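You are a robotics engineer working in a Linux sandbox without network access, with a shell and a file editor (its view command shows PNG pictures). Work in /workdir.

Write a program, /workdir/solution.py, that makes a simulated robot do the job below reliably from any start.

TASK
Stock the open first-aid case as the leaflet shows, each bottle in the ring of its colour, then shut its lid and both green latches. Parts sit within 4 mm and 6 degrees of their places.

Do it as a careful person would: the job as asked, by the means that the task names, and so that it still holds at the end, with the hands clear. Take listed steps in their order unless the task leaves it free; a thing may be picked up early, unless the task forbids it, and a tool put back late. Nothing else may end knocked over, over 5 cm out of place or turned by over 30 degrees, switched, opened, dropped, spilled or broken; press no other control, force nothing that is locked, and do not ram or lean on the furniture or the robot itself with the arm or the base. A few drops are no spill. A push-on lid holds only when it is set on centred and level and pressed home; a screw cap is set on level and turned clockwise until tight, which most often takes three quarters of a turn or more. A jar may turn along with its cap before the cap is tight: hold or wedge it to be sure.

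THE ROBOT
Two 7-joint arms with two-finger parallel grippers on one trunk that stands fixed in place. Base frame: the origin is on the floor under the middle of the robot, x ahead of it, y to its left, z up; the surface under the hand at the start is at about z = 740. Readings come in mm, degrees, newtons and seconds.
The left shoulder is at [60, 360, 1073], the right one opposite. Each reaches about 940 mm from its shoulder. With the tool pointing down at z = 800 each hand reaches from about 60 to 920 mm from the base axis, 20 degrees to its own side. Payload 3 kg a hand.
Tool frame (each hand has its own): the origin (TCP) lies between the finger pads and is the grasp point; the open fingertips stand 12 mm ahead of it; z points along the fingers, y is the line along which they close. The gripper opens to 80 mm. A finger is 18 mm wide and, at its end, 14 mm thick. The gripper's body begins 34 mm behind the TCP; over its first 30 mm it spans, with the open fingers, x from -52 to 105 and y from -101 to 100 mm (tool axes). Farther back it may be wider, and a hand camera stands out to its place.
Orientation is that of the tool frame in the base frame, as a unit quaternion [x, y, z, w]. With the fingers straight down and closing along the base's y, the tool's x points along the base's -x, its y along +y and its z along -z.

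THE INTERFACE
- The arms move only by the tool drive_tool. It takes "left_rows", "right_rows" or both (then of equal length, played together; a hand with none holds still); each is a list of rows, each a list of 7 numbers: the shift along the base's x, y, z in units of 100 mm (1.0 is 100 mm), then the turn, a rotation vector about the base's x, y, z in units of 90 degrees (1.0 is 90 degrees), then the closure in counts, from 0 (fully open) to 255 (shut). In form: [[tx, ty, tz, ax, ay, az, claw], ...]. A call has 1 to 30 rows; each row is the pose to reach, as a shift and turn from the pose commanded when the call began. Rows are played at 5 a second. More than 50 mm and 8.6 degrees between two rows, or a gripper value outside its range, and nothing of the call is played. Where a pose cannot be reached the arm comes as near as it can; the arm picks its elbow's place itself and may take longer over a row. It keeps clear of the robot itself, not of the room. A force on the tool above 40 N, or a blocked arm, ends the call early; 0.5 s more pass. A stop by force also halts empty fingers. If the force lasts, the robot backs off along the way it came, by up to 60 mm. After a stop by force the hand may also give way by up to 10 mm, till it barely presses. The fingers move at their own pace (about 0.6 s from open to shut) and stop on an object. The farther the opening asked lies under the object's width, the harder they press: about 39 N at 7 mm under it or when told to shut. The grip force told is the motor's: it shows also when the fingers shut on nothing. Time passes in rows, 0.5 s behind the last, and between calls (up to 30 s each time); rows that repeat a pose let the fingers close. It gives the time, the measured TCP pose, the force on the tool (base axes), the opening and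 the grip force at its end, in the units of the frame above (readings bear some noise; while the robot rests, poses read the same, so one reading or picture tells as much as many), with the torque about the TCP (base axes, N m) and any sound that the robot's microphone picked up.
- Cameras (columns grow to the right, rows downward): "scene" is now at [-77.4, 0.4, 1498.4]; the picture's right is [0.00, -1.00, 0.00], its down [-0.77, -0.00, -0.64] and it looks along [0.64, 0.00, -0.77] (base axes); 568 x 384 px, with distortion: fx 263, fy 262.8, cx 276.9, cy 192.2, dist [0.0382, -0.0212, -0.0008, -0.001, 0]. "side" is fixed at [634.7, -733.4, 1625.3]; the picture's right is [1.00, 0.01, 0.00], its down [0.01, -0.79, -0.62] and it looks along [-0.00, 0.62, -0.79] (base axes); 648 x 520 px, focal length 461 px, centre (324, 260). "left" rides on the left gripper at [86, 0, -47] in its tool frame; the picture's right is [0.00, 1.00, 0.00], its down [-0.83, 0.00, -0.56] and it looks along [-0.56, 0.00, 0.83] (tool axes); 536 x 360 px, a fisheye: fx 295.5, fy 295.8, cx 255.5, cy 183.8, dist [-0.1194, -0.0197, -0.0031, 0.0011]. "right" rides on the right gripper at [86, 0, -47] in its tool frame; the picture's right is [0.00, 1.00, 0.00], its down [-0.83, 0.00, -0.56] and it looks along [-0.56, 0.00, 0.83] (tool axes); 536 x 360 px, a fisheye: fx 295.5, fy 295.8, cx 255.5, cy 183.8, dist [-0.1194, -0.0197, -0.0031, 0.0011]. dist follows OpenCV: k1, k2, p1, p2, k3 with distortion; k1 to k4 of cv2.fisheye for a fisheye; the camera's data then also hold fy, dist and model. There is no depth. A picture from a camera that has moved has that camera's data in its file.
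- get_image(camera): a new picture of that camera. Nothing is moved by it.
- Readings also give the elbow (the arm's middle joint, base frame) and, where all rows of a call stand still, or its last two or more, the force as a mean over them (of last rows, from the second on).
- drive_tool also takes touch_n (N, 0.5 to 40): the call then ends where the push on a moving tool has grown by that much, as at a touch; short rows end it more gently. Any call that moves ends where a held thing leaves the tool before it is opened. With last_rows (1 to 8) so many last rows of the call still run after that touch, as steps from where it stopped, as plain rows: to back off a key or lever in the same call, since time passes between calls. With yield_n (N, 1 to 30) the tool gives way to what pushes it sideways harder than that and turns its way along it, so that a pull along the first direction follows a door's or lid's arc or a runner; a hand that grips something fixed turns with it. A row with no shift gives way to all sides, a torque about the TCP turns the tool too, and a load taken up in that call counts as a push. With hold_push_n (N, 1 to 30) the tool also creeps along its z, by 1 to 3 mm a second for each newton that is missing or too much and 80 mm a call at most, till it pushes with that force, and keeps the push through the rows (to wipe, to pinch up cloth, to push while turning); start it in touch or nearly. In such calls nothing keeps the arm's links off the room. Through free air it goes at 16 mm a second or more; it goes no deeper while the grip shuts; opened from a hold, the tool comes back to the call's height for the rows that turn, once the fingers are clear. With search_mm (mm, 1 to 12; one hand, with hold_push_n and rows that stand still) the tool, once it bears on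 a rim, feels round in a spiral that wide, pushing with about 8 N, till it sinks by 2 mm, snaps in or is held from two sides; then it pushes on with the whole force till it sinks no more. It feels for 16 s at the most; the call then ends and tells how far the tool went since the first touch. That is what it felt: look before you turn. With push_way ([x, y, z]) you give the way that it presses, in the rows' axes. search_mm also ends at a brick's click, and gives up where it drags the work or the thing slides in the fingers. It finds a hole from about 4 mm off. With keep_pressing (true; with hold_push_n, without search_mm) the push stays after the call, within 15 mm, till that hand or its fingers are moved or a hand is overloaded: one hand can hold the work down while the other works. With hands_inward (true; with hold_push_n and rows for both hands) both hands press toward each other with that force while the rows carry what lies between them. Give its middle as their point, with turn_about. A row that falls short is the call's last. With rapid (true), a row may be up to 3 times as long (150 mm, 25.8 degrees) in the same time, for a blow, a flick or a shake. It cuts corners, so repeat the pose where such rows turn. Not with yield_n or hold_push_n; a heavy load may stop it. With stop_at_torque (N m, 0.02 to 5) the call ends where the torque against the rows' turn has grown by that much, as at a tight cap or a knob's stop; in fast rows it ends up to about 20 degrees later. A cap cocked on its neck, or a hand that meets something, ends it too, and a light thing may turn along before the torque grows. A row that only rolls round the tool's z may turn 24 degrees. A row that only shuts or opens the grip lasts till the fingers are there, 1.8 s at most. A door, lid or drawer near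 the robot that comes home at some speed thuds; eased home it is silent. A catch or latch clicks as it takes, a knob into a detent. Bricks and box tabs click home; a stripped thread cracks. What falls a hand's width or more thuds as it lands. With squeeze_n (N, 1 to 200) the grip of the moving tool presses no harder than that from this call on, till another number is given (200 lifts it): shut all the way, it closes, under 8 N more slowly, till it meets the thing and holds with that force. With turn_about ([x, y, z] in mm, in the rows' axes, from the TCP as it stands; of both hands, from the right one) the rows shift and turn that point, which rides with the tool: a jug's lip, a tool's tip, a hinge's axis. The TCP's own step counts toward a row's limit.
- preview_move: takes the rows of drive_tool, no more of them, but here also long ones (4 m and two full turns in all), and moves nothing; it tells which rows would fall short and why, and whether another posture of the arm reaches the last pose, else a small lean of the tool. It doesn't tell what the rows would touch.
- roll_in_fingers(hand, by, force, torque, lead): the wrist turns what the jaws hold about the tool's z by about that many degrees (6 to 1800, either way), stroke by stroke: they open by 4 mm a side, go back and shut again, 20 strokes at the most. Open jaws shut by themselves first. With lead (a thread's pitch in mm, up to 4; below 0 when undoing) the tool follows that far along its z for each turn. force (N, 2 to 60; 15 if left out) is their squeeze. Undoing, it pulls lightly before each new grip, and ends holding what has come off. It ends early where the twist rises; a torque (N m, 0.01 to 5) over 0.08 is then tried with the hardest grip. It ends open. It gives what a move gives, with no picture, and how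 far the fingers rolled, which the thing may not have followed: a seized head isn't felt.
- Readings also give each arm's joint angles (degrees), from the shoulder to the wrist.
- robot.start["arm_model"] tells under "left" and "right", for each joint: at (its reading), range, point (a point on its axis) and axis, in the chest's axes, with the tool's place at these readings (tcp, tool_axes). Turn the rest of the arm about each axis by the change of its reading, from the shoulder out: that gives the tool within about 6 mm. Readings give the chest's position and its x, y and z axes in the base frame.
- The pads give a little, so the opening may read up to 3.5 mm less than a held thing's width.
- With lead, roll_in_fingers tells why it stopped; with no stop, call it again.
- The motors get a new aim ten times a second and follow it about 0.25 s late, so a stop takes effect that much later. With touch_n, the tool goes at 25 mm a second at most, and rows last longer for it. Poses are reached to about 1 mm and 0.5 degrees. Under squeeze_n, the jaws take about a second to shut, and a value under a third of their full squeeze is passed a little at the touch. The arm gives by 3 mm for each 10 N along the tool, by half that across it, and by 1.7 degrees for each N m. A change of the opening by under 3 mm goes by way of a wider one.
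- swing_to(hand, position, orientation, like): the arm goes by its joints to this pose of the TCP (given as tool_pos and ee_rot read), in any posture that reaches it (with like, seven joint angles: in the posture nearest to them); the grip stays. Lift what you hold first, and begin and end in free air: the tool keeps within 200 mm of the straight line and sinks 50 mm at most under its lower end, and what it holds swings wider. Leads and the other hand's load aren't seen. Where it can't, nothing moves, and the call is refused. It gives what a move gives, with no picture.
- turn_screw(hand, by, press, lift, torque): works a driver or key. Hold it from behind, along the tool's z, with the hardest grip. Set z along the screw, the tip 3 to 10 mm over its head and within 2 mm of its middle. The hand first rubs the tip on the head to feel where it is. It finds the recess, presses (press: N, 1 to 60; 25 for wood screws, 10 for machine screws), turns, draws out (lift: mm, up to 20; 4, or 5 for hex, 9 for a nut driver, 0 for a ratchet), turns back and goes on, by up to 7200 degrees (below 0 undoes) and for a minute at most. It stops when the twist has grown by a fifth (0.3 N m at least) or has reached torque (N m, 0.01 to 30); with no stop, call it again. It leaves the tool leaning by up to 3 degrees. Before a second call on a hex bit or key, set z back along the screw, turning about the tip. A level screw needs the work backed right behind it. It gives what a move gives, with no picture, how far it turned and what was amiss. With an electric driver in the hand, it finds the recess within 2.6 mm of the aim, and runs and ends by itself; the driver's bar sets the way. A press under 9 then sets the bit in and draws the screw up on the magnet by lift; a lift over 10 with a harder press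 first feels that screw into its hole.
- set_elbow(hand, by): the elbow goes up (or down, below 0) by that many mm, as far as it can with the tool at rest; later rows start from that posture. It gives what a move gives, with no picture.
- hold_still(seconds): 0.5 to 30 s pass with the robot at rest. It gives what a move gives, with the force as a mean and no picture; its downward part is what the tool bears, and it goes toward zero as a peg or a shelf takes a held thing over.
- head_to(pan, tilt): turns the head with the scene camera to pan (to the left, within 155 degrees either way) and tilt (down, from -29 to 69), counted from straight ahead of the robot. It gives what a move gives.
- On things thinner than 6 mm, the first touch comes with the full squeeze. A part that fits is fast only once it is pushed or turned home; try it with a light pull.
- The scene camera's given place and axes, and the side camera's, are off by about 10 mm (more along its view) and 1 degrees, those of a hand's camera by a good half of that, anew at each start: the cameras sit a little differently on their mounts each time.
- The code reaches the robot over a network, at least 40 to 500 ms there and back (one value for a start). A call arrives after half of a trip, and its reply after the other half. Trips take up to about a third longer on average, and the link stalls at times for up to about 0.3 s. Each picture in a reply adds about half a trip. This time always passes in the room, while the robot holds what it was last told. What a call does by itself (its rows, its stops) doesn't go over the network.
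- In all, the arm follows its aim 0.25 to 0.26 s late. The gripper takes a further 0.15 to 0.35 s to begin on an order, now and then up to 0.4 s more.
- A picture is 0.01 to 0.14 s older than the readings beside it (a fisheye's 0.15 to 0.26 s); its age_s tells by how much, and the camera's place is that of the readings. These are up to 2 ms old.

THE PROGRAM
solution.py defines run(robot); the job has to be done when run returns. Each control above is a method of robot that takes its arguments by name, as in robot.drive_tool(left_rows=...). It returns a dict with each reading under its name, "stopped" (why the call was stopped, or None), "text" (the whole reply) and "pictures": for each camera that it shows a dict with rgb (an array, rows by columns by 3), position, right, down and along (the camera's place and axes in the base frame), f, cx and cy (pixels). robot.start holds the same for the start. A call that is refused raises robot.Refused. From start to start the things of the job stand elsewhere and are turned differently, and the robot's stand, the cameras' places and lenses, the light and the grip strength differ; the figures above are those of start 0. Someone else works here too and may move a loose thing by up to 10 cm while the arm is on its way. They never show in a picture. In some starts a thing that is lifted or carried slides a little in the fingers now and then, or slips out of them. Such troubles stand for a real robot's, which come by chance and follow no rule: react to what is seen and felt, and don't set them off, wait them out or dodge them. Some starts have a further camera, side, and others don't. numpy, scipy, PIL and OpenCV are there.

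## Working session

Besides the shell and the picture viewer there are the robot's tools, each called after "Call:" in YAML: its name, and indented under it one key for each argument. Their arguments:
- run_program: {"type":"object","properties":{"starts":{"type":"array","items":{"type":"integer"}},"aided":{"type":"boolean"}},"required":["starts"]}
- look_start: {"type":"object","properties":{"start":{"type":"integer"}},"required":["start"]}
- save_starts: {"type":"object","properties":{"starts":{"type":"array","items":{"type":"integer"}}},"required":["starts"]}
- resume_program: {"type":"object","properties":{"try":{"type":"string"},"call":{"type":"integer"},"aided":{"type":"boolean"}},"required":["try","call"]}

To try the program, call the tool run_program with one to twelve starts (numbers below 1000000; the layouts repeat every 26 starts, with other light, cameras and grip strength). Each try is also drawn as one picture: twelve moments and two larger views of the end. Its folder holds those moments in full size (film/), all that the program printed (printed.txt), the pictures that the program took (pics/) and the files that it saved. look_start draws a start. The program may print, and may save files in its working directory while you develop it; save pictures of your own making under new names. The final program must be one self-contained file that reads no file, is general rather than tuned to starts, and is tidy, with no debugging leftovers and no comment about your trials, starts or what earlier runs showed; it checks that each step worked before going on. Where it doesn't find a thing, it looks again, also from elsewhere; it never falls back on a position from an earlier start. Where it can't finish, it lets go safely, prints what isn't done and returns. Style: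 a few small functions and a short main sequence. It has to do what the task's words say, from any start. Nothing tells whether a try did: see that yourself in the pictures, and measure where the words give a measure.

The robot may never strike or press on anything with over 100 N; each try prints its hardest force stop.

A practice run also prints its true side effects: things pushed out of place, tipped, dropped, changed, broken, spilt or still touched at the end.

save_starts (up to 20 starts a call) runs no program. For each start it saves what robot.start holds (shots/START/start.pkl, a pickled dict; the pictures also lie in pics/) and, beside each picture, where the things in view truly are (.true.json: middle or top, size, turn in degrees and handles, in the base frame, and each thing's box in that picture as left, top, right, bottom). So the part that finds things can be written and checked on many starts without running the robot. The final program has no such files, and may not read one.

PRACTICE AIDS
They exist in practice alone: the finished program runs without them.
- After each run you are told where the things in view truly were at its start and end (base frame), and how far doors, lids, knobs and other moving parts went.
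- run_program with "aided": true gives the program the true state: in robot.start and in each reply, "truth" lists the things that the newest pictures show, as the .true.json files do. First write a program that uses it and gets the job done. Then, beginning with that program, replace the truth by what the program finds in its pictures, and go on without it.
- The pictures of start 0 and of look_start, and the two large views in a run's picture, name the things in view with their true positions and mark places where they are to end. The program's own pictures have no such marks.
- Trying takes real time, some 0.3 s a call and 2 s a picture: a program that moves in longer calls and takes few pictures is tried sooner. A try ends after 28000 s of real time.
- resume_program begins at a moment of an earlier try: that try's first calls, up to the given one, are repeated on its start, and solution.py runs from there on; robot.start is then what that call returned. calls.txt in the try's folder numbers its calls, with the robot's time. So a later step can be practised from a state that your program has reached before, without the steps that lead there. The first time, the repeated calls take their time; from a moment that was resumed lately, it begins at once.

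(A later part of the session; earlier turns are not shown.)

View /workdir/v/a.png

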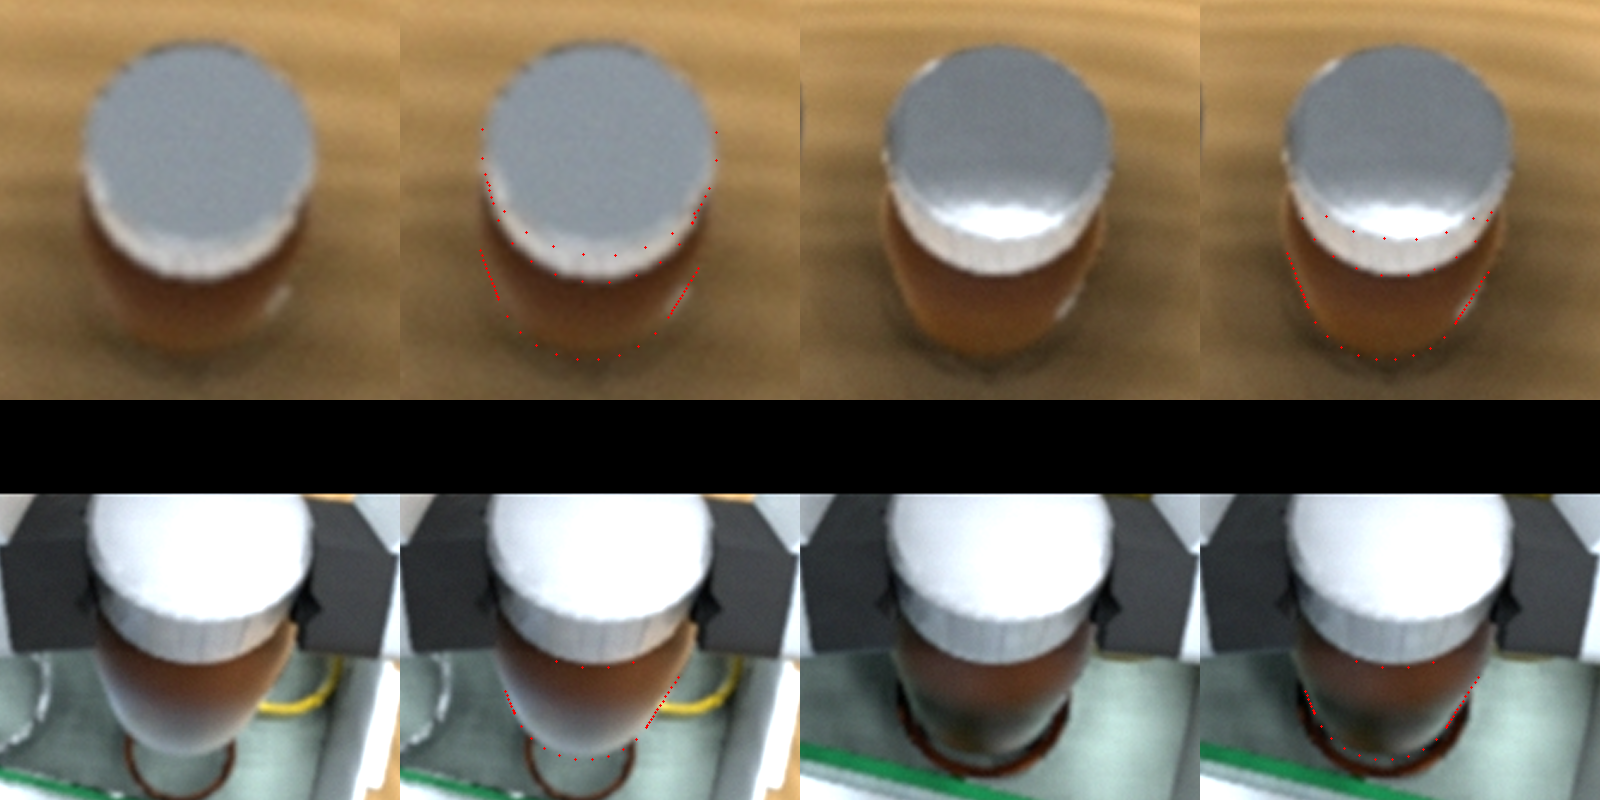

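```bash
cd /workdir && ls && wc -l src/*.py z_dev.py && cat mk.sh
```

```text
a.log
b.log
base0.py
build0.sh
cal.pkl
cal0.py
cal2.pkl
col.pkl
data
det.py
det2.py
deta.pkl
detb.pkl
dev.py
fa.txt
fb.txt
feas.py
feas2.py
feas3.py
feas4.py
geo.py
kin.py
lid_x.py
mapv.py
mk.sh
pics
rk.py
rp.py
runs
s7.pkl
shots
solution.py
src
start0
survey_x.py
t.py
t2.py
util.py
v
x.py
x1.py
z_dev.py
   71 src/a_geometry.py
  270 src/b_parts.py
   87 src/c_kin.py
  188 src/d_arm.py
  175 src/e_view.py
  108 src/f_find.py
  165 src/g_plan.py
  238 src/h_world.py
   82 src/i_way.py
  245 src/j_handle.py
  110 src/k_stock.py
   44 z_dev.py
 1783 total
cd /workdir; cat src/*.py z_dev.py > solution.py; python -c "import ast;ast.parse(open('solution.py').read())"; python -m pyflakes solution.py 2>/dev/null | head
```

```bash
cd /workdir && cat src/a_geometry.py src/b_parts.py src/c_kin.py
```

```text
"""Stocks the first-aid case as its leaflet shows, then shuts the lid and both latches.

Lengths are in mm, angles in degrees and forces in N. A pose is a 4 x 4 matrix.
"""
from contextlib import contextmanager
from copy import copy
from itertools import product

import cv2
import numpy as np
from numpy.linalg import inv, norm
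from scipy.ndimage import distance_transform_edt
from scipy.spatial import cKDTree
from scipy.spatial.transform import Rotation

TABLE = 740.0
UP = np.array([0.0, 0.0, 1.0])


class Trouble(Exception):
    """A step did not work."""


# ---------------------------------------------------------------- poses

def shift(x=0.0, y=0.0, z=0.0):
    pose = np.eye(4)
    pose[:3, 3] = x, y, z
    return pose


def turn(x=0.0, y=0.0, z=0.0):
    pose = np.eye(4)
    pose[:3, :3] = cv2.Rodrigues(np.radians([x, y, z]))[0]
    return pose


def moved(pose, points):
    return np.asarray(points, float) @ pose[:3, :3].T + pose[:3, 3]


def nudged(pose, step):
    """The pose shifted by step[:3] and turned on the spot by step[3:], both in the outer frame."""
    out = turn(*step[3:]) @ pose
    out[:3, 3] = pose[:3, 3] + step[:3]
    return out


def step_to(start, end):
    """The step that nudges one pose into another."""
    spin = Rotation.from_matrix(end[:3, :3] @ start[:3, :3].T).as_rotvec(degrees=True)
    return np.r_[end[:3, 3] - start[:3, 3], spin]


def yaw_of(pose):
    return np.degrees(np.arctan2(pose[1, 0], pose[0, 0]))


def angle(a, b):
    return np.degrees(np.arccos(np.clip(np.dot(a, b) / norm(a) / norm(b), -1, 1)))


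def unit(vectors):
    return vectors / (norm(vectors, axis=-1, keepdims=True) + 1e-12)


def downward(yaw=0.0, pitch=0.0):
    """Fingers down, with the hand camera looking toward yaw and the fingers pitched that way."""
    return turn(z=yaw) @ turn(y=180 - pitch)


# ---------------------------------------------------------------- the parts

def block(colour, x, y, heights, half_x, half_y, corner=0.0, wall=0.0):
    """An upright prism with a rounded rectangle as its outline, hollow if it has a wall."""
    return colour, (x, y, *heights, half_x, half_y, corner, wall)


def disc(colour, x, y, heights, radius, wall=0.0):
    return block(colour, x, y, heights, radius, radius, radius, wall)


def outline(half_x, half_y, corner, spacing):
    """Evenly spaced points round a rounded rectangle, and the outward normals there."""
    corner, points, normals = max(corner, 0), [], []
    centres = np.array([(1, 1), (-1, 1), (-1, -1), (1, -1), (1, 1)]) * [half_x - corner, half_y - corner]
    for quarter in range(4):
        for bend, length in ((1, corner * np.pi / 2), (0, norm(centres[quarter + 1] - centres[quarter]))):
            count = max(int(length / spacing + 0.9), 2 * (length > 2))
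            shares = (np.arange(count) + 0.5) / max(count, 1)
            heading = (quarter + shares ** bend) * np.pi / 2
            normals.append(np.c_[np.cos(heading), np.sin(heading)])
            points.append(centres[quarter] + corner * normals[-1]
                          + np.outer(shares * (1 - bend), centres[quarter + 1] - centres[quarter]))
    return np.vstack(points), np.vstack(normals)


def spread(low, high, spacing):
    return np.linspace(low, high, int(np.ceil((high - low) / spacing)) + 1)


def at_heights(points, directions, heights):
    """Rows of a point and a direction, repeated at each height."""
    directions = np.broadcast_to(directions, (len(points), 3))
    return np.vstack([np.c_[points, np.full(len(points), height), directions] for height in heights])


class Shape:
    """A rigid body made of upright prisms, with points on its skin and on its edges."""

    def __init__(self, *pieces, spacing=4.0):
        self.pieces = np.array([piece for _, piece in pieces], float)
        skins, rims, colours, self.flanks = [], [], [], []
        for colour, (x, y, low, high, half_x, half_y, corner, wall) in pieces:
            for inset, way in ((0, 1), (wall, -1))[:1 + (wall > 0)]:
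                points, out = outline(half_x - inset, half_y - inset, corner - inset, spacing)
                points, out = points + (x, y), np.c_[out * way, np.zeros(len(out))]
                skins.append(at_heights(points, out, spread(low, high, spacing)))
                rims.append(at_heights(points, np.cross(out, UP), (low, high)))
            for inset in np.arange(1, wall or min(half_x, half_y), spacing):
                points = outline(half_x - inset, half_y - inset, corner - inset, spacing)[0] + (x, y)
                skins += [at_heights(points, UP, [high]), at_heights(points, -UP, [low])]
            colours += [colour] * (sum(map(len, skins)) - len(colours))
            if high - low > 9:
                self.flanks.append((outline(half_x, half_y, corner, 0.5)[0] + (x, y), spread(low + 2, high - 2, spacing)))
        skin, normals = np.hsplit(np.vstack(skins), 2)
        bare = self.distance(skin + normals * 0.1) > 0
        self.skin, self.normals, self.colours = skin[bare], normals[bare], np.array(colours)[bare]
        rims = np.vstack(rims)
        self.rims = np.delete(rims, cKDTree(rims[:, :3]).query_pairs(0.45, output_type="ndarray")[:, 0], axis=0)
        self.middle = (self.skin.min(0) + self.skin.max(0)) / 2
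        self.size = np.ptp(self.skin, axis=0)

    def distance(self, points):
        """How far points are from the shape; negative inside."""
        x, y, low, high, half_x, half_y, corner, wall = self.pieces.T
        beyond = np.array([abs(points[:, :1] - x) - half_x, abs(points[:, 1:2] - y) - half_y]) + corner
        flat = norm(np.maximum(beyond, 0), axis=0) + np.minimum(beyond.max(0), 0) - corner
        beyond = np.array([np.where(wall > 0, np.maximum(flat, -flat - wall), flat),
                           np.maximum(low - points[:, 2:], points[:, 2:] - high)])
        return (norm(np.maximum(beyond, 0), axis=0) + np.minimum(beyond.max(0), 0)).min(1)

    def edges(self, eye):
        """Points on the rims and on the outlines seen from the eye, and the directions of the edges there."""
        rows = [self.rims]
        for points, heights in self.flanks:
            bearings = (points - eye[:2]) @ [1, 1j]
            bearings = np.angle(bearings / bearings.mean())
            rows.append(at_heights(points[[bearings.argmin(), bearings.argmax()]], UP, heights))
        return np.hsplit(np.vstack(rows), 2)

    def hides(self, eye, points):
        """Which of the points the shape hides from the eye."""
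        hidden, rays, radius = np.zeros(len(points), bool), unit(points - eye) + 1e-9, norm(self.size) / 2
        near = norm(np.cross(rays, self.middle - eye), axis=1) < radius
        if near.any():
            rays, depths = rays[near].T[..., None], norm(points[near] - eye, axis=1)[:, None]
            x, y, low, high, half_x, half_y, corner, wall = self.pieces.T
            flat = np.hypot(rays[0], rays[1])
            closest = ((x - eye[0]) * rays[0] + (y - eye[1]) * rays[1]) / flat
            aside = (x - eye[0]) ** 2 + (y - eye[1]) ** 2 - closest ** 2
            middles = np.array([(x - eye[0]) / rays[0], (y - eye[1]) / rays[1], closest / flat])
            spans = []
            for inset in (0.05, wall - 0.05):
                chord = np.sqrt(np.maximum((np.hypot(half_x - corner, half_y - corner) + corner - inset) ** 2 - aside, 0))
                halves = np.array([(half_x - inset) / abs(rays[0]), (half_y - inset) / abs(rays[1]), chord / flat])
                spans += [(middles - halves).max(0), (middles + halves).min(0)]
            levels = (low - eye[2]) / rays[2], (high - eye[2]) / rays[2]
            enter = np.maximum(np.maximum(spans[0], np.minimum(*levels)), 0)
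            enter = np.where((wall > 0) & (enter > spans[2]) & (enter < spans[3]), spans[3], enter)
            hidden[near] = (np.minimum(np.minimum(spans[1], np.maximum(*levels)), depths - 0.5) > enter).any(1)
        return hidden


def bottle_shape(colour, radius, height):
    shape = Shape(disc(colour, 0, 0, (0.8, height - 34), radius), disc("white", 0, 0, (height - 20, height), 13),
                  disc(colour, 0, 0, (height - 34, height - 26), radius / 2 + 5.5))
    shape.rims = shape.rims[abs(shape.rims[:, 2] - height + 30) > 5]
    return shape


def roll_shape(colour):
    return Shape(disc(colour, 0, 0, (0.3, 24.3), 18, 3), disc("plain", 0, 0, (0.2, 24.4), 15, 1.7),
                 *[disc("white", 0, 0, ends, 15, 1.7) for ends in ((0, 0.2), (24.4, 24.6))], spacing=3)


SIDES = (-1, 1)
RINGS = {"brown": (-26.7, -26, 20), "blue": (26.7, 26, 20), "yellow": (21.3, -51, 25.1), "white": (-21.3, 51, 25.1)}
CASE = Shape(
    block("white", 0, 0, (0, 75), 138.5, 83.25, 10, 2.8), block("white", 0, 0, (0, 3), 136.5, 81.25, 8),
    *[block("white", x + 3.5 * side, 78 * end, (3, top), 1.5, 3) for x, top in ((-52, 45), (34, 69))
      for side in SIDES for end in SIDES],
    *[block("white", x, 78 * end, (3, 45), 2.5, 3) for x in (-123.5, 16.5) for end in SIDES],
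    *[block("white", 80 * side, -85.5, (64, 73), 20, 2.8) for side in SIDES],
    *[block("white", 80 * side, 88, (70, 79), 17.5, 5.5) for side in SIDES])
LID = Shape(block("plain", 0, -90, (0, 59), 138.5, 83.25, 10, 2), block("plain", 0, -90, (57, 59), 138.5, 83.25, 10),
            block("green", 0, -90, (59, 83), 46, 4), spacing=6)
LID_RIM = Shape(block("green", 0, -90, (0, 1.5), 138.5, 83.25, 10, 2))
LATCH = Shape(block("green", 0, 0, (-40, 3), 22.5, 2), block("green", 0, 3.5, (-34, -31), 22.5, 3))
CARRIER = Shape(block("mint", 0, 0, (0, 3), 47, 79, 6), disc("mint", 0, 0, (3, 87), 7),
                *[disc(colour, x, y, (3, 23), radius, 2.75) for colour, (x, y, radius) in RINGS.items()])
TRAY = Shape(
    block("mint", 0, 0, (3.5, 21), 81, 79, 7, 1.8), block("mint", 0, 0, (0, 3.5), 79.5, 77.5, 6),
    disc("mint", 14, 0, (3.5, 63), 7), disc("mint", 53, 0, (3.5, 16), 22.5, 3),
    *[disc("mint", 53, 50 * end, (3.5, 46), 12.5) for end in SIDES],
    *[block("mint", x + 16.2 * side, 0, (3.5, 16), 1.2, 40) for x in (-56, -16) for side in SIDES],
    *[block("mint", x, 65.5 * end, (3.5, 16), 10, 1.2) for x in (-56, -16) for end in SIDES])
RACK_PIECES = [block("plain", 0, 0, (0, 6), 50, 39.5), *[block("plain", 0, y, (6, 20), 50, 3) for y in (-30, -20, 20, 30)]]
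RACK = Shape(*RACK_PIECES)
FULL_RACK = Shape(*RACK_PIECES, block("green", 0, -25, (6, 48), 79, 1.5), block("green", 0, 25, (6, 74), 79, 1.5))
BANDAGE = Shape(disc("plain", 0, 0, (0.2, 47.8), 18.5), *[disc("beige", 0, 0, ends, 18.5) for ends in ((0, 0.2), (47.8, 48))])
GAUZE = Shape(*[disc(colour, 0, 0, (low, high), 14) for colour, low, high in (
    ("white", -61, -55), ("blue", -55, -43.5), ("white", -43.5, 43.5), ("blue", 43.5, 55), ("white", 55, 61))])
CARTON = Shape(block("teal", 0, 0, (0, 39.9), 26, 71), block("white", 0, 8, (39.9, 40.1), 26, 16.5),
               block("yellow", 0, -63.75, (39.9, 40.1), 26, 7.25))
WIPES = Shape(block("blue", 0, 0, (0, 28.7), 26, 61, 4), block("white", 0, 0, (28.7, 28.9), 20.3, 45.3))


class Part:
    """A thing, with the pose where it was last seen. It moves along with its base, if it has one."""

    def __init__(self, name, shape, offset=None, base=None):
        self.name, self.shape, self.offset, self.base = name, shape, offset, base
        self.lost, self.round = offset is None, False

    @property
    def pose(self):
        return self.offset if self.base is None else self.base.pose @ self.offset

    @pose.setter
    def pose(self, pose):
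        self.offset = pose if self.base is None else inv(self.base.pose) @ pose

    @property
    def centred(self):
        return self.pose @ shift(*self.shape.middle)

    @property
    def middle(self):
        return self.centred[:3, 3]

    @property
    def skin(self):
        return moved(self.pose, self.shape.skin)

    def put_on(self, base):
        self.base, self.pose = base, self.pose

    def nudge(self, step):
        self.pose = nudged(self.centred, step) @ shift(*-self.shape.middle)

    def hides(self, eye, points):
        inward = inv(self.pose)
        return self.shape.hides(moved(inward, eye), moved(inward, points))


ONE_WAY = [np.eye(4)]
TWO_WAYS = [np.eye(4), turn(z=180)]
ROUND = [turn(z=yaw) for yaw in range(0, 360, 15)]
PITCHES = (0, 10, -10, 20, -20, 30, -30, 40, -40, 50, -50, 60)


def pitched(holds):
    """The grips that some holds give when the hand is pitched, cheapest first. Each is a cost and a tool pose."""
    return sorted([(cost + (pitch / 15) ** 2, hold @ turn(y=-pitch)) for cost, hold in holds for pitch in PITCHES],
                  key=lambda grip: grip[0])


class Item(Part):
    """A thing to stock. It belongs at a seat in its host, and looks the same when turned by any of its twins.
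    Where the fingers have no room at the seat, it may be let go up to drop mm higher and leeway mm along
    the host's x. It may be picked up tipped by play degrees."""

    def __init__(self, name, shape, host, seat, twins, width, holds, lies=ONE_WAY, drop=0, leeway=0.0, play=0.0):
        super().__init__(name, shape)
        self.host, self.seat, self.twins, self.width, self.lies = host, seat, twins, width, lies
        self.drop, self.round, self.grips = drop, len(twins) >= len(ROUND), pitched(holds)
        self.berths = [shift(aside) @ seat @ twin for aside in {0.0, leeway} for twin in twins]
        self.takes = [(abs(tip), twin @ turn(x=tip)) for tip in {0.0, play, -play} for twin in twins]

    def miss(self):
        """How far the item is from its seat, in mm and in degrees."""
        seat = self.host.pose @ self.seat
        if self.round:
            tilt = min(angle((seat @ twin)[:3, 2], self.pose[:3, 2]) for twin in self.twins)
        else:
            tilt = min(norm(step_to(seat @ twin, self.pose)[3:]) for twin in self.twins)
        return np.array([norm(moved(seat, self.shape.middle) - self.middle), tilt])

    @property
    def seated(self):
        return not self.lost and self.base is self.host and (self.miss() < (3.3, 4.5)).all()


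def either_end(height):
    return ROUND + [shift(z=height) @ turn(x=180) @ twin for twin in ROUND]


def on_side(radius, height):
    return shift(z=radius) @ turn(x=90) @ shift(z=-height / 2)


def leaflet_steps(case):
    """The things to stock, step by step as the leaflet shows them."""
    def divider(name, x, height):
        holds = [(abs(along) / 12, shift(along, 0, height - 2) @ downward()) for along in (0, 25, -25, 50, -50, 68, -68)]
        return Item(name, Shape(block("green", 0, 0, (0, height), 79, 1.5)), case, shift(x, 0, 3) @ turn(z=90),
                    TWO_WAYS, 3, holds, [on_side(1.5, height)], drop=22, play=3.5)

    def pack(name, shape, x, leeway):
        holds = [(abs(along) / 8, shift(0, along, shape.size[2] + 1) @ downward(90)) for along in (0, 20, -20)]
        return Item(name, shape, case, shift(x, 0, 3), TWO_WAYS, 52, holds, drop=36, leeway=leeway)

    def holder(name, shape, seat, x, height):
        return Item(name, shape, case, seat, ONE_WAY, 14, [(0, shift(x, 0, height) @ twin @ downward()) for twin in ROUND])

    def bottle(name, colour, radius, height):
        return Item(name + " bottle", bottle_shape(colour, radius, height), carrier, shift(*RINGS[colour][:2], 3), ROUND,
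                    26, [(0, shift(z=height - 8) @ downward())], ONE_WAY + [on_side(radius, height)])

    def gauze(x):
        holds = [(abs(along) / 8, turn(x=-90) @ shift(0, along, 5) @ downward(90)) for along in (0, 20, -20, 40, -40)]
        return Item("gauze bandage", GAUZE, tray, shift(x, 0, 3.5) @ on_side(14, 0), either_end(0), 28, holds,
                    [on_side(14, 0)], drop=24, leeway=3.0)

    def roll(name, shape, y, z, grip_height, drop):
        width, _, height = shape.size
        return Item(name + " roll", shape, tray, shift(53, y, z), either_end(height), width,
                    [(0, shift(z=grip_height) @ downward())], ONE_WAY + [on_side(width / 2, height)], drop=drop)

    carrier = holder("bottle carrier", CARRIER, shift(87.5, 0, 3), 0, 74)
    tray = holder("tray", TRAY, shift(-53.5, 0, 45), 14, 52)
    tapes = ("blue", roll_shape("blue"), 50), ("pink", roll_shape("pink"), -50)
    return [[divider("low divider", -52, 42), divider("tall divider", 34, 68)],
            [pack("syrup carton", CARTON, -95, 1.6), pack("wipes pack", WIPES, -9, -1.0), carrier],
            [bottle("iodine", "brown", 16.5, 88), bottle("saline", "blue", 16.5, 96),
             bottle("lotion", "yellow", 21.5, 98), bottle("spirit", "white", 21.5, 116)],
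            [tray], [gauze(-56), gauze(-16)], [roll(*tape, 3.5, 20, 26) for tape in tapes],
            [roll(*tape, 28.1, 20, 6) for tape in tapes] + [roll("beige", BANDAGE, 0, 3.5, 41, 4)]]


# ---------------------------------------------------------------- the arms' geometry

LINKS = [(0, 0, 0), (0, 0, -90), (0, 316, 90), (82.5, 0, 90), (-82.5, 384, -90), (0, 0, 90), (88, 0, 90)]
LINK_POSES = [turn(x=twist) @ shift(length, 0, offset) for length, offset, twist in LINKS]
FLANGE_TO_TOOL = shift(z=207) @ turn(z=180)


def joint_pose(index, radians):
    """The poses of a link in the frame of the one before, for an array of joint angles."""
    spin = np.tile(np.eye(4), (len(radians), 1, 1))
    spin[:, 0, 0] = spin[:, 1, 1] = np.cos(radians)
    spin[:, 1, 0], spin[:, 0, 1] = np.sin(radians), -np.sin(radians)
    return LINK_POSES[index] @ spin


class Chain:
    """Forward and inverse kinematics of one arm. A posture is seven angles as the robot reads them."""

    def __init__(self, start, side):
        model = start["arm_model"][side]
        mirror = 1 if side == "right" else -1
        self.signs = np.array([mirror, 1, mirror, -1, mirror, -1, mirror])
        self.zeros = np.array([0, 0, 0, 0, 0, 180, 0])
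        self.shoulder = np.add(start["chest position"], model["point"][0]).round()
        self.low, self.high = np.array(model["range"]).T

    def frames(self, postures):
        """The poses of the seven links and the tool, for each posture."""
        radians = np.radians(np.atleast_2d(postures) * self.signs + self.zeros)
        poses = [shift(*self.shoulder)]
        for index in range(7):
            poses.append(poses[-1] @ joint_pose(index, radians[:, index]))
        return np.stack(poses[1:] + [poses[-1] @ FLANGE_TO_TOOL], axis=1)

    def tool(self, posture):
        return self.frames(posture)[0, -1]

    def slack(self, postures):
        """How far the joint nearest to its end is from it."""
        return np.minimum(postures - self.low, self.high - postures).min(axis=-1)

    def postures(self, pose):
        """Postures that reach a tool pose, sampled along the last joint."""
        roll = np.radians(np.tile(np.arange(self.low[6], self.high[6], 4.0), 2) * self.signs[6])
        wrist = pose @ inv(FLANGE_TO_TOOL) @ inv(joint_pose(6, roll))
        back = (inv(wrist) @ np.r_[self.shoulder, 1])[:, :3]
        upper, fore = np.hypot(316, 82.5), np.hypot(384, 82.5)
        with np.errstate(invalid="ignore"):
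            bend = np.arccos(((back ** 2).sum(1) - upper ** 2 - fore ** 2) / (2 * upper * fore))
            elbow = -bend - np.arctan2(82.5, 316) - np.arctan2(82.5, 384)
            across = 82.5 - 82.5 * np.cos(elbow) - 316 * np.sin(elbow)
            along = 82.5 * np.sin(elbow) - 316 * np.cos(elbow) - 384
            twist = np.arcsin(back[:, 2] / across)
        twist[len(twist) // 2:] = np.pi - twist[len(twist) // 2:]
        nod = np.arctan2(along, across * np.cos(twist)) - np.arctan2(back[:, 1], back[:, 0])
        lower = joint_pose(3, elbow) @ joint_pose(4, twist) @ joint_pose(5, nod)
        top = wrist[:, :3, :3] @ lower[:, :3, :3].transpose(0, 2, 1)
        first = np.c_[np.arctan2(top[:, 1, 2], top[:, 0, 2]), np.arccos(np.clip(top[:, 2, 2], -1, 1)),
                      np.arctan2(top[:, 2, 1], -top[:, 2, 0]), elbow, twist, nod, roll]
        second = first * [1, -1, 1, 1, 1, 1, 1] + [np.pi, 0, np.pi, 0, 0, 0, 0]
        found = (np.degrees(np.r_[first, second]) - self.zeros) * self.signs
        found = (found[np.isfinite(found).all(1)] - self.low) % 360 + self.low
        return found[self.slack(found) > 3]

    def follow(self, posture, goal):
        """The postures that the arm passes when the tool is driven straight to a pose, or None."""
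        start = self.tool(posture)
        whole = step_to(start, goal)
        count = int(max(norm(whole[:3]) / 12, norm(whole[3:]) / 4)) + 1
        path = [np.array(posture, float)]
        for share in np.arange(1, count + 1) / count:
            posture, aim = path[-1], nudged(start, whole * share)
            for _ in range(8):
                frames = self.frames(posture)[0]
                miss = step_to(frames[-1], aim)
                if norm(miss) < 0.3:
                    break
                axes = frames[:7, :3, 2] * self.signs[:, None]
                levers = np.cross(axes, frames[-1, :3, 3] - frames[:7, :3, 3]) / 1000
                change = np.linalg.pinv(np.c_[levers, axes].T) @ np.r_[np.degrees(miss[:3] / 1000), miss[3:]]
                posture = posture + change / max(1, abs(change).max() / 8)
            if norm(miss) > 0.5 or self.slack(posture) < 1.5:
                return None
            path.append(posture)
```

```bash
cd /workdir && cat src/d_arm.py src/e_view.py
```

```text
# ---------------------------------------------------------------- moving an arm

CAMERA = shift(85.8, 0, -47.25) @ turn(y=-34.21) @ turn(z=90)
LINK_BALLS = np.array([                       # link, centre, radius; for the right arm
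    (2, 0, 0, -200, 62), (2, 0, 0, -90, 62), (3, 0, 0, 55, 64), (3, 0, 0, -55, 64), (3, -82, 90, 0, 62),
    (4, 0, 0, -235, 58), (4, 0, 25, -180, 56), (4, 0, 70, -135, 46), (4, 0, 88, -88, 42),
    (4, 0, 85, -42, 48), (4, 0, 72, 0, 56), (5, 0, 0, -17, 53), (5, 0, 0, 17, 53), (5, 45, 0, 0, 52),
    (5, 88, 38, 0, 52), (6, 0, 0, 15, 48), (6, 0, 0, 70, 54)], float)
HAND_BALLS = [(7, 0, 62, -70, 62), (7, 0, -62, -70, 62), (7, 0, 0, -40, 68), (7, 90, 0, -62, 36)]
HAND_BOXES = np.array([                       # x, y and z ranges in the tool frame
    (-20, 20, -102, 102, -62, -34), (-26, 26, -104, 104, -118, -62), (-34, 34, -90, 90, -148, -108),
    (-52, -20, -17, 17, -82, -43), (20, 80, -6, 6, -100, -66)], float)
CAMERA_BOX = np.array((74, 112, -14, 14, -84, -47), float)
FINGER_BOXES = np.array([(-9, 9, 0, 14, -6, 12), (-9.5, 9.5, 4, 17.5, -11, -6), (-10, 10, 4, 22, -17, -11),
                         (-11, 11, 4, 26.5, -34, -17)])
AMPLE = 25.0


def box_distance(boxes, points):
    """The least distance between any of the boxes and any of the points; negative inside."""
    if not len(boxes):
        return np.inf
    low, high = boxes[:, 0::2], boxes[:, 1::2]
    points = points[((points > low.min(0) - 30) & (points < high.max(0) + 30)).all(1)][:, None]
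    if not len(points):
        return np.inf
    beyond = np.maximum(low - points, points - high)
    return (norm(np.maximum(beyond, 0), axis=2) + np.minimum(beyond.max(2), 0)).min()


def finger_boxes(opening):
    one = FINGER_BOXES + np.array([0, 0, 1, 1, 0, 0]) * opening / 2
    return np.r_[one, one[:, [0, 1, 3, 2, 4, 5]] * [1, 1, -1, -1, 1, 1]]


class Space:
    """The obstacles around one arm, as points. Room is the clearance, less a margin for the coarser parts."""

    def __init__(self, arm, points):
        self.arm, self.points = arm, np.r_[points, [(0, 0, 0)]]
        self.tree = cKDTree(self.points, balanced_tree=False)
        self.fingers = finger_boxes(arm.width)
        self.load = moved(arm.held.offset, arm.held.shape.skin[::3]) if arm.held else ()
        self.body = np.r_[HAND_BOXES, [CAMERA_BOX + np.repeat(arm.mount[:3, 3] - CAMERA[:3, 3], 2)]]
        self.others, self.other_radii = arm.other.balls(arm.other.parked)

    def as_it_stands(self):
        """The same with the other arm where it is now, rather than parked."""
        space = copy(self)
        space.others = self.arm.other.balls(self.arm.other.posture)[0]
        return space

    def with_hand(self, opening, load=()):
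        space = copy(self)
        space.fingers, space.load = finger_boxes(opening), load
        return space

    def clears(self, points):
        """Whether the hand keeps off some points in its own frame."""
        return min(box_distance(self.body, points), box_distance(self.fingers, points)) > 2

    def load_room(self, pose):
        if not len(self.load):
            return AMPLE
        points = moved(pose, self.load)
        return min(self.tree.query(points, distance_upper_bound=AMPLE + 5)[0].min(), points[:, 2].min() - TABLE) - 4

    def hand_room(self, pose):
        near = moved(inv(pose), self.points[(abs(self.points - moved(pose, (10, 0, -60))) < 160).all(1)])
        room = min(AMPLE, self.load_room(pose))
        for boxes, margin in ((self.fingers, 0), (self.body, 2)):
            lowest = np.minimum(boxes[:, 0::2] * pose[2, :3], boxes[:, 1::2] * pose[2, :3]).sum(1).min() + pose[2, 3]
            room = min(room, box_distance(boxes, near) - margin, (lowest - TABLE - margin) * 2)
        return room

    def link_room(self, postures):
        centres, radii = self.arm.balls(postures)
        links = len(LINK_BALLS)
        gaps = self.tree.query(centres[:, :links], distance_upper_bound=100)[0]
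        gaps = (np.minimum(gaps, centres[:, :links, 2] - TABLE) - radii[:links]).min(1)
        apart = norm(centres[:, :, None] - self.others[0], axis=3) - radii[:, None] - self.other_radii
        return np.minimum(np.minimum(gaps - 6, apart.min((1, 2)) - 10), AMPLE)

    def room(self, postures, enough=0.0):
        """The least room along a path; the search ends early once it is under enough."""
        room = self.link_room(postures).min()
        for pose in self.arm.chain.frames(postures)[:, -1]:
            if room < enough:
                break
            room = min(room, self.hand_room(pose))
        return room


class Arm:
    """One arm with its gripper and camera."""

    def __init__(self, robot, side):
        self.robot, self.side, self.other = robot, side, None
        self.chain = Chain(robot.start, side)
        self.mirror = self.chain.signs[0]
        self.parked = min(self.chain.postures(shift(330, -380 * self.mirror, 1230) @ downward()), key=self.awkwardness)
        self.mount, self.white = CAMERA, None
        self.claw, self.held, self.clicks = 0.0, None, 0
        self.read(robot.start)
        self.aim = self.pose

    def read(self, reply):
        self.posture = np.array(reply[self.side + "_joint angles"], float)
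        self.pose = shift(*reply[self.side + "_tool_pos"])
        self.pose[:3, :3] = Rotation.from_quat(reply[self.side + "_ee_rot"]).as_matrix()
        self.force = np.array(reply[self.side + "_ft_force"], float)
        self.width = reply[self.side + "_gripper_width"]

    def note(self, reply):
        """Takes over a reply's readings and tells why the call was stopped, if it was."""
        self.read(reply)
        self.other.read(reply)
        self.clicks += sum(line.count("click") for line in reply["text"].splitlines() if line.startswith("heard"))
        return reply["stopped"]

    def balls(self, postures):
        """Spheres that cover the arm: their centres for each posture, and their radii."""
        balls = np.r_[LINK_BALLS, HAND_BALLS]
        balls[balls[:, 0] == 4, 2] *= self.mirror
        frames = self.chain.frames(postures)[:, balls[:, 0].astype(int)]
        return np.einsum("nbij,bj->nbi", frames[..., :3, :3], balls[:, 1:4]) + frames[..., :3, 3], balls[:, 4]

    def awkwardness(self, postures):
        """Grows with a low elbow, a folded wrist, a stretched arm and joints near their ends."""
        postures = np.atleast_2d(postures)
        first, _, third, elbow, twist, nod, _ = postures.T
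        return ((abs(first) + abs(third)) / 60 + abs(twist) / 45 + np.maximum(20 - self.chain.slack(postures), 0) / 4
                + np.maximum(50 - elbow, 0) / 6 + np.maximum(nod - 125, 0) / 5)

    def drive(self, *goals, pace=30.0, rest=0, **options):
        """Moves the tool in straight lines through poses, by pace mm a row. Tells why it stopped early."""
        poses, last = [], self.aim
        for goal in goals:
            step = step_to(last, goal)
            count = int(max(norm(step[:3]) / pace, norm(step[3:]) / min(7, pace * 0.6))) + 1
            poses += [nudged(last, step * share) for share in np.arange(1, count + 1) / count]
            last = goal
        poses += [last] * rest
        for first in range(0, len(poses), 30):
            batch = poses[first:first + 30]
            rows = [(step_to(self.aim, pose) / np.repeat([100, 90], 3)).tolist() + [self.claw] for pose in batch]
            stopped = self.note(self.robot.drive_tool(**{self.side + "_rows": rows}, **options))
            if stopped or norm(step_to(self.pose, batch[-1])) > 8:
                self.aim = self.pose
                return stopped or "the arm fell short"
            self.aim = batch[-1]
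        return None

    def move(self, *goals, **options):
        """Like drive, for a way that should be free."""
        stopped = self.drive(*goals, **options)
        if stopped:
            raise Trouble(f"a move was stopped: {stopped}")

    def jaws(self, opening, squeeze=200):
        self.claw = float(np.clip(255 * (1 - opening / 80), 0, 255))
        self.drive(rest=4, squeeze_n=squeeze)

    def swing(self, posture):
        pose = self.chain.tool(posture)
        try:
            stopped = self.note(self.robot.swing_to(
                hand=self.side, position=pose[:3, 3].tolist(), like=posture.tolist(),
                orientation=Rotation.from_matrix(pose[:3, :3]).as_quat().tolist()))
        except self.robot.Refused as refusal:
            raise Trouble(f"a swing was refused: {refusal}") from None
        self.aim = self.pose if stopped else pose
        if stopped:
            raise Trouble(f"a swing was stopped: {stopped}")

    def look(self):
        self.note(self.robot.hold_still(seconds=0.5))
        view = View(self.robot.get_image(camera=self.side)["pictures"][self.side], self)
        self.pose = view.tool
        return view

    def looking(self, target, yaw, dip, distance):
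        """The tool pose from which the camera looks at a point, toward yaw and down by dip."""
        pose = downward(yaw, 55.8 - dip)
        pose[:3, 3] = target - moved(pose @ self.mount, (0, 0, distance))
        return pose


# ---------------------------------------------------------------- measuring in pictures

def sample(image, pixels, way=cv2.INTER_LINEAR):
    """The image's values at an array of pixels."""
    flat = pixels.reshape(-1, 2).astype(np.float32)
    grid = np.resize(flat, (len(flat) // 1000 + 1, 1000, 2)) if len(flat) else np.zeros((1, 1, 2), np.float32)
    values = cv2.remap(image, grid, None, way, borderMode=cv2.BORDER_REPLICATE)
    return values.reshape(-1, *image.shape[2:])[:len(flat)].reshape(*pixels.shape[:-1], *image.shape[2:])


class View:
    """A picture from a hand's camera."""

    def __init__(self, picture, arm):
        self.arm, self.rgb = arm, picture["rgb"].astype(np.float32)
        self.focal, self.centre = np.array([picture["f"], picture["fy"]]), np.array([picture["cx"], picture["cy"]])
        self.bulge = np.r_[1, picture["dist"]][::-1]
        axes = np.transpose([picture["right"], picture["down"], picture["along"]])
        self.tool = arm.pose.copy()
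        self.tool[:3, :3] = Rotation.from_matrix(axes @ CAMERA[:3, :3].T).as_matrix()
        self.usable = np.zeros(self.rgb.shape[:2], np.float32)
        cv2.circle(self.usable[4:-4, 4:-4], (self.centre - 4).astype(int), 250, 1, -1)
        self.open = self.usable.copy()
        for box in np.r_[finger_boxes(arm.width), HAND_BOXES[:1]] + np.tile([-2.0, 2.0], 3):
            corners = self.project(moved(self.tool, list(product(*box.reshape(3, 2)))))
            cv2.fillConvexPoly(self.open, cv2.convexHull(corners.astype(np.int32)), 0)

    @property
    def eye(self):
        return (self.tool @ self.arm.mount)[:3, 3]

    def project(self, points):
        local = moved(inv(self.tool @ self.arm.mount), points)
        aside = np.hypot(local[..., 0], local[..., 1]) + 1e-9
        slant = np.minimum(np.arctan2(aside, local[..., 2]), 1.35)
        return local[..., :2] * (slant * np.polyval(self.bulge, slant ** 2) / aside)[..., None] * self.focal + self.centre

    def sees(self, points, parts):
        seen = sample(self.open, self.project(points)) > 0.99
        for part in parts:
            seen[seen] = ~part.hides(self.eye, points[seen])
        return seen

    def edges(self, part, others):
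        """The points of the part's edges that are in sight, and their directions, in the part's frame."""
        points, directions = part.shape.edges(moved(inv(part.pose), self.eye))
        seen = self.sees(moved(part.pose, points), [part, *others])
        return points[seen], directions[seen]

    def profiles(self, pose, edges, reach):
        """Reads the picture across a model's edges. Gives the model's points, how many pixels each moves across
        its edge for a step along each axis, and for each half pixel the strength and place of an edge there."""
        points = moved(pose, edges[0])
        pixels = self.project(points)
        slopes = (self.project(points[:, None] + np.eye(3) * 0.01) - pixels[:, None]) / 0.01
        along = unit(np.einsum("ni,nij->nj", edges[1] @ pose[:3, :3].T, slopes))
        across = along[:, ::-1] * [1, -1]
        offsets = np.arange(-reach - 1, reach + 1.01, 0.5)
        strips = pixels[:, None] + across[:, None] * offsets[:, None] + np.multiply.outer([-1.2, 0, 1.2], along[:, None])
        colours = sample(self.rgb, strips, cv2.INTER_CUBIC).mean(0)
        steps = norm(colours[:, 2:] - colours[:, :-2], axis=2) / (colours[:, 1:-1].mean(2) + 30)
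        before, here, after = steps[:, :-2], steps[:, 1:-1], steps[:, 2:]
        places = offsets[2:-2] + np.clip((after - before) / (2 * here - before - after + 1e-6), -1, 1) / 4
        peaks = np.where((here >= before) & (here > after), here, 0) * sample(self.usable, pixels)[:, None]
        return points, np.einsum("nij,nj->ni", slopes, across), peaks, places

    def match(self, pose, edges, reach):
        """Like profiles, but ends with the place of the likeliest edge for each point, and how sure that is."""
        points, slopes, peaks, places = self.profiles(pose, edges, reach)
        best = np.arange(len(points)), (np.sqrt(peaks) * np.exp(-(places / reach) ** 2)).argmax(1)
        return points, slopes, places[best], sureness(peaks[best])


def sureness(strength):
    return strength ** 2 / (strength ** 2 + 0.07 ** 2)


def leverage(points, slopes, pivot):
    """How far edge points move in the picture for each component of a step about a pivot."""
    return np.c_[slopes, np.radians(np.cross(points - pivot, slopes))]


def robust_step(rows, misses, weights, scale, stiffness, rest):
    """The step that best cancels the misses, drawn toward rest by a stiffness matrix."""
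    step = np.zeros(rows.shape[1])
    for _ in range(5):
        weighted = rows.T * (weights / (1 + ((misses - rows @ step) / scale) ** 2))
        step = np.linalg.solve(weighted @ rows + stiffness, weighted @ misses + stiffness @ rest)
    return step


FLAT = np.array([6, 6, 0.01, 0.005, 0.005, 4])


def scan(part, views, others, freedom):
    """Tries many steps of the part at once, and takes the one that brings most of its edges onto the pictures'."""
    steps = np.random.default_rng(0).uniform(-1, 1, (1200, 6)) * np.linspace(0, 1, 1200)[:, None] ** 0.2 @ freedom.T
    votes = np.zeros(len(steps))
    for view in views:
        edges = view.edges(part, others)
        points, slopes, peaks, _ = view.profiles(part.pose, [row[::len(row) // 400 + 1] for row in edges], 24)
        if len(points):
            gains = cv2.GaussianBlur(np.pad(sureness(peaks), ((0, 0), (6, 6))), (9, 1), 1.6)
            columns = np.round(2 * leverage(points, slopes, part.middle) @ steps.T).astype(int) + gains.shape[1] // 2
            votes += np.take_along_axis(gains, columns.clip(0, gains.shape[1] - 1), 1).sum(0)
    part.nudge(steps[votes.argmax()])


def refine(part, views, others, freedom=FLAT, axes=np.eye(3), scans=(1, 0.4)):
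    """Moves the part till its edges lie on those in the pictures. Freedom tells about how far it may shift
    along and turn round each of the axes. Gives the share of its edges that were found."""
    freedom, first = np.kron(np.eye(2), axes) * freedom, part.centred
    for share in scans:
        scan(part, views, others, freedom * share)
    edges = [view.edges(part, others) for view in views]
    for reach in (3, 2, 1.5, 1.5):
        points, slopes, misses, weights = map(np.concatenate, zip(
            *[view.match(part.pose, seen, reach) for view, seen in zip(views, edges)]))
        part.nudge(robust_step(leverage(points, slopes, part.middle), misses, weights, reach / 3,
                               inv(freedom @ freedom.T), step_to(part.centred, first)))
    return (weights * (abs(misses) < 0.9)).sum() / (len(weights) + 5)


def track(part, views, others, freedom=FLAT, axes=np.eye(3)):
    """Like refine, for a part that most likely is still where it was."""
    first, fits = part.pose, []
    for bonus, scans in ((0.04, ()), (0, (1, 0.4))):
        part.pose = first
        fits.append((refine(part, views, others, freedom, axes, scans), bonus, part.pose))
    share, _, part.pose = max(fits, key=lambda fit: fit[0] + fit[1])
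    return share


def pad_edges(outward=0.0):
    """Points on or beside the sharp edges of the open finger pads, and their directions, in the tool frame."""
    ends = np.array([[(8.6, 42, 10), (8.6, 48.5, 10)], [(8.6, 49.6, -4.5), (8.6, 49.5, 7)],
                     [(-8.6, 41, -5.3), (-8.6, 45.5, -5.45)]]) + np.array([[UP], [(0, 1, 0)], [-UP]]) * outward
    ends = np.r_[ends, ends * [1, -1, 1]]
    return np.vstack([np.linspace(*pair, 10) for pair in ends]), np.repeat(unit(ends[:, 1] - ends[:, 0]), 10, axis=0)


def find_pads(views):
    """Shifts the camera on its hand till the dark finger pads fall where its pictures show them."""
    view, light = views[0], np.log(np.mean([view.rgb for view in views], axis=(0, 3)) + 10)
    steps = np.array(list(product(spread(-14, 14, 0.8), spread(-14, 14, 0.8), spread(-28, 28, 2)))) @ CAMERA[:3, :3].T
    inside, outside = (sample(light, view.project(moved(view.tool, pad_edges(way)[0][::3] - steps[:, None])))
                       for way in (-0.7, 0.7))
    view.arm.mount = shift(*steps[np.minimum(outside - inside, 0.6).sum(1).argmax()]) @ view.arm.mount


def calibrate(views, parts, reaches):
    """Finds how the cameras sit on their hands, together with the places of parts seen from many sides.
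    Gives the share of the edges that were found."""
    arms = list(dict.fromkeys(view.arm for view in views))
    stiffness = np.diag(np.power(np.r_[np.tile((3, 3, 5, 0.3, 0.3, 0.3), len(arms)), np.tile(FLAT, len(parts))], -2.0))
    for reach in reaches:
        found = []
        for view in views:
            matches = [view.match(part.pose, view.edges(part, parts[:1]), reach) for part in parts]
            matches.append(view.match(view.tool, pad_edges(), 4))
            for index, (points, slopes, misses, weights) in enumerate(matches):
                rows = np.zeros((len(points), len(arms) + len(parts), 6))
                rows[:, arms.index(view.arm)] = -leverage(points, slopes, view.eye) @ np.kron(np.eye(2), view.tool[:3, :3])
                if index < len(parts):
                    rows[:, len(arms) + index] = leverage(points, slopes, parts[index].pose[:3, 3])
                found.append((rows.reshape(len(points), len(stiffness)), misses, weights))
        rows, misses, weights = map(np.concatenate, zip(*found))
        steps = robust_step(rows, misses, weights, reach / 3, stiffness, np.zeros(len(stiffness))).reshape(-1, 6)
        for arm, step in zip(arms, steps):
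            arm.mount = nudged(arm.mount, step)
        for part, step in zip(parts, steps[len(arms):]):
            part.pose = nudged(part.pose, step)
    return (weights * (abs(misses) < 0.9)).mean()
```

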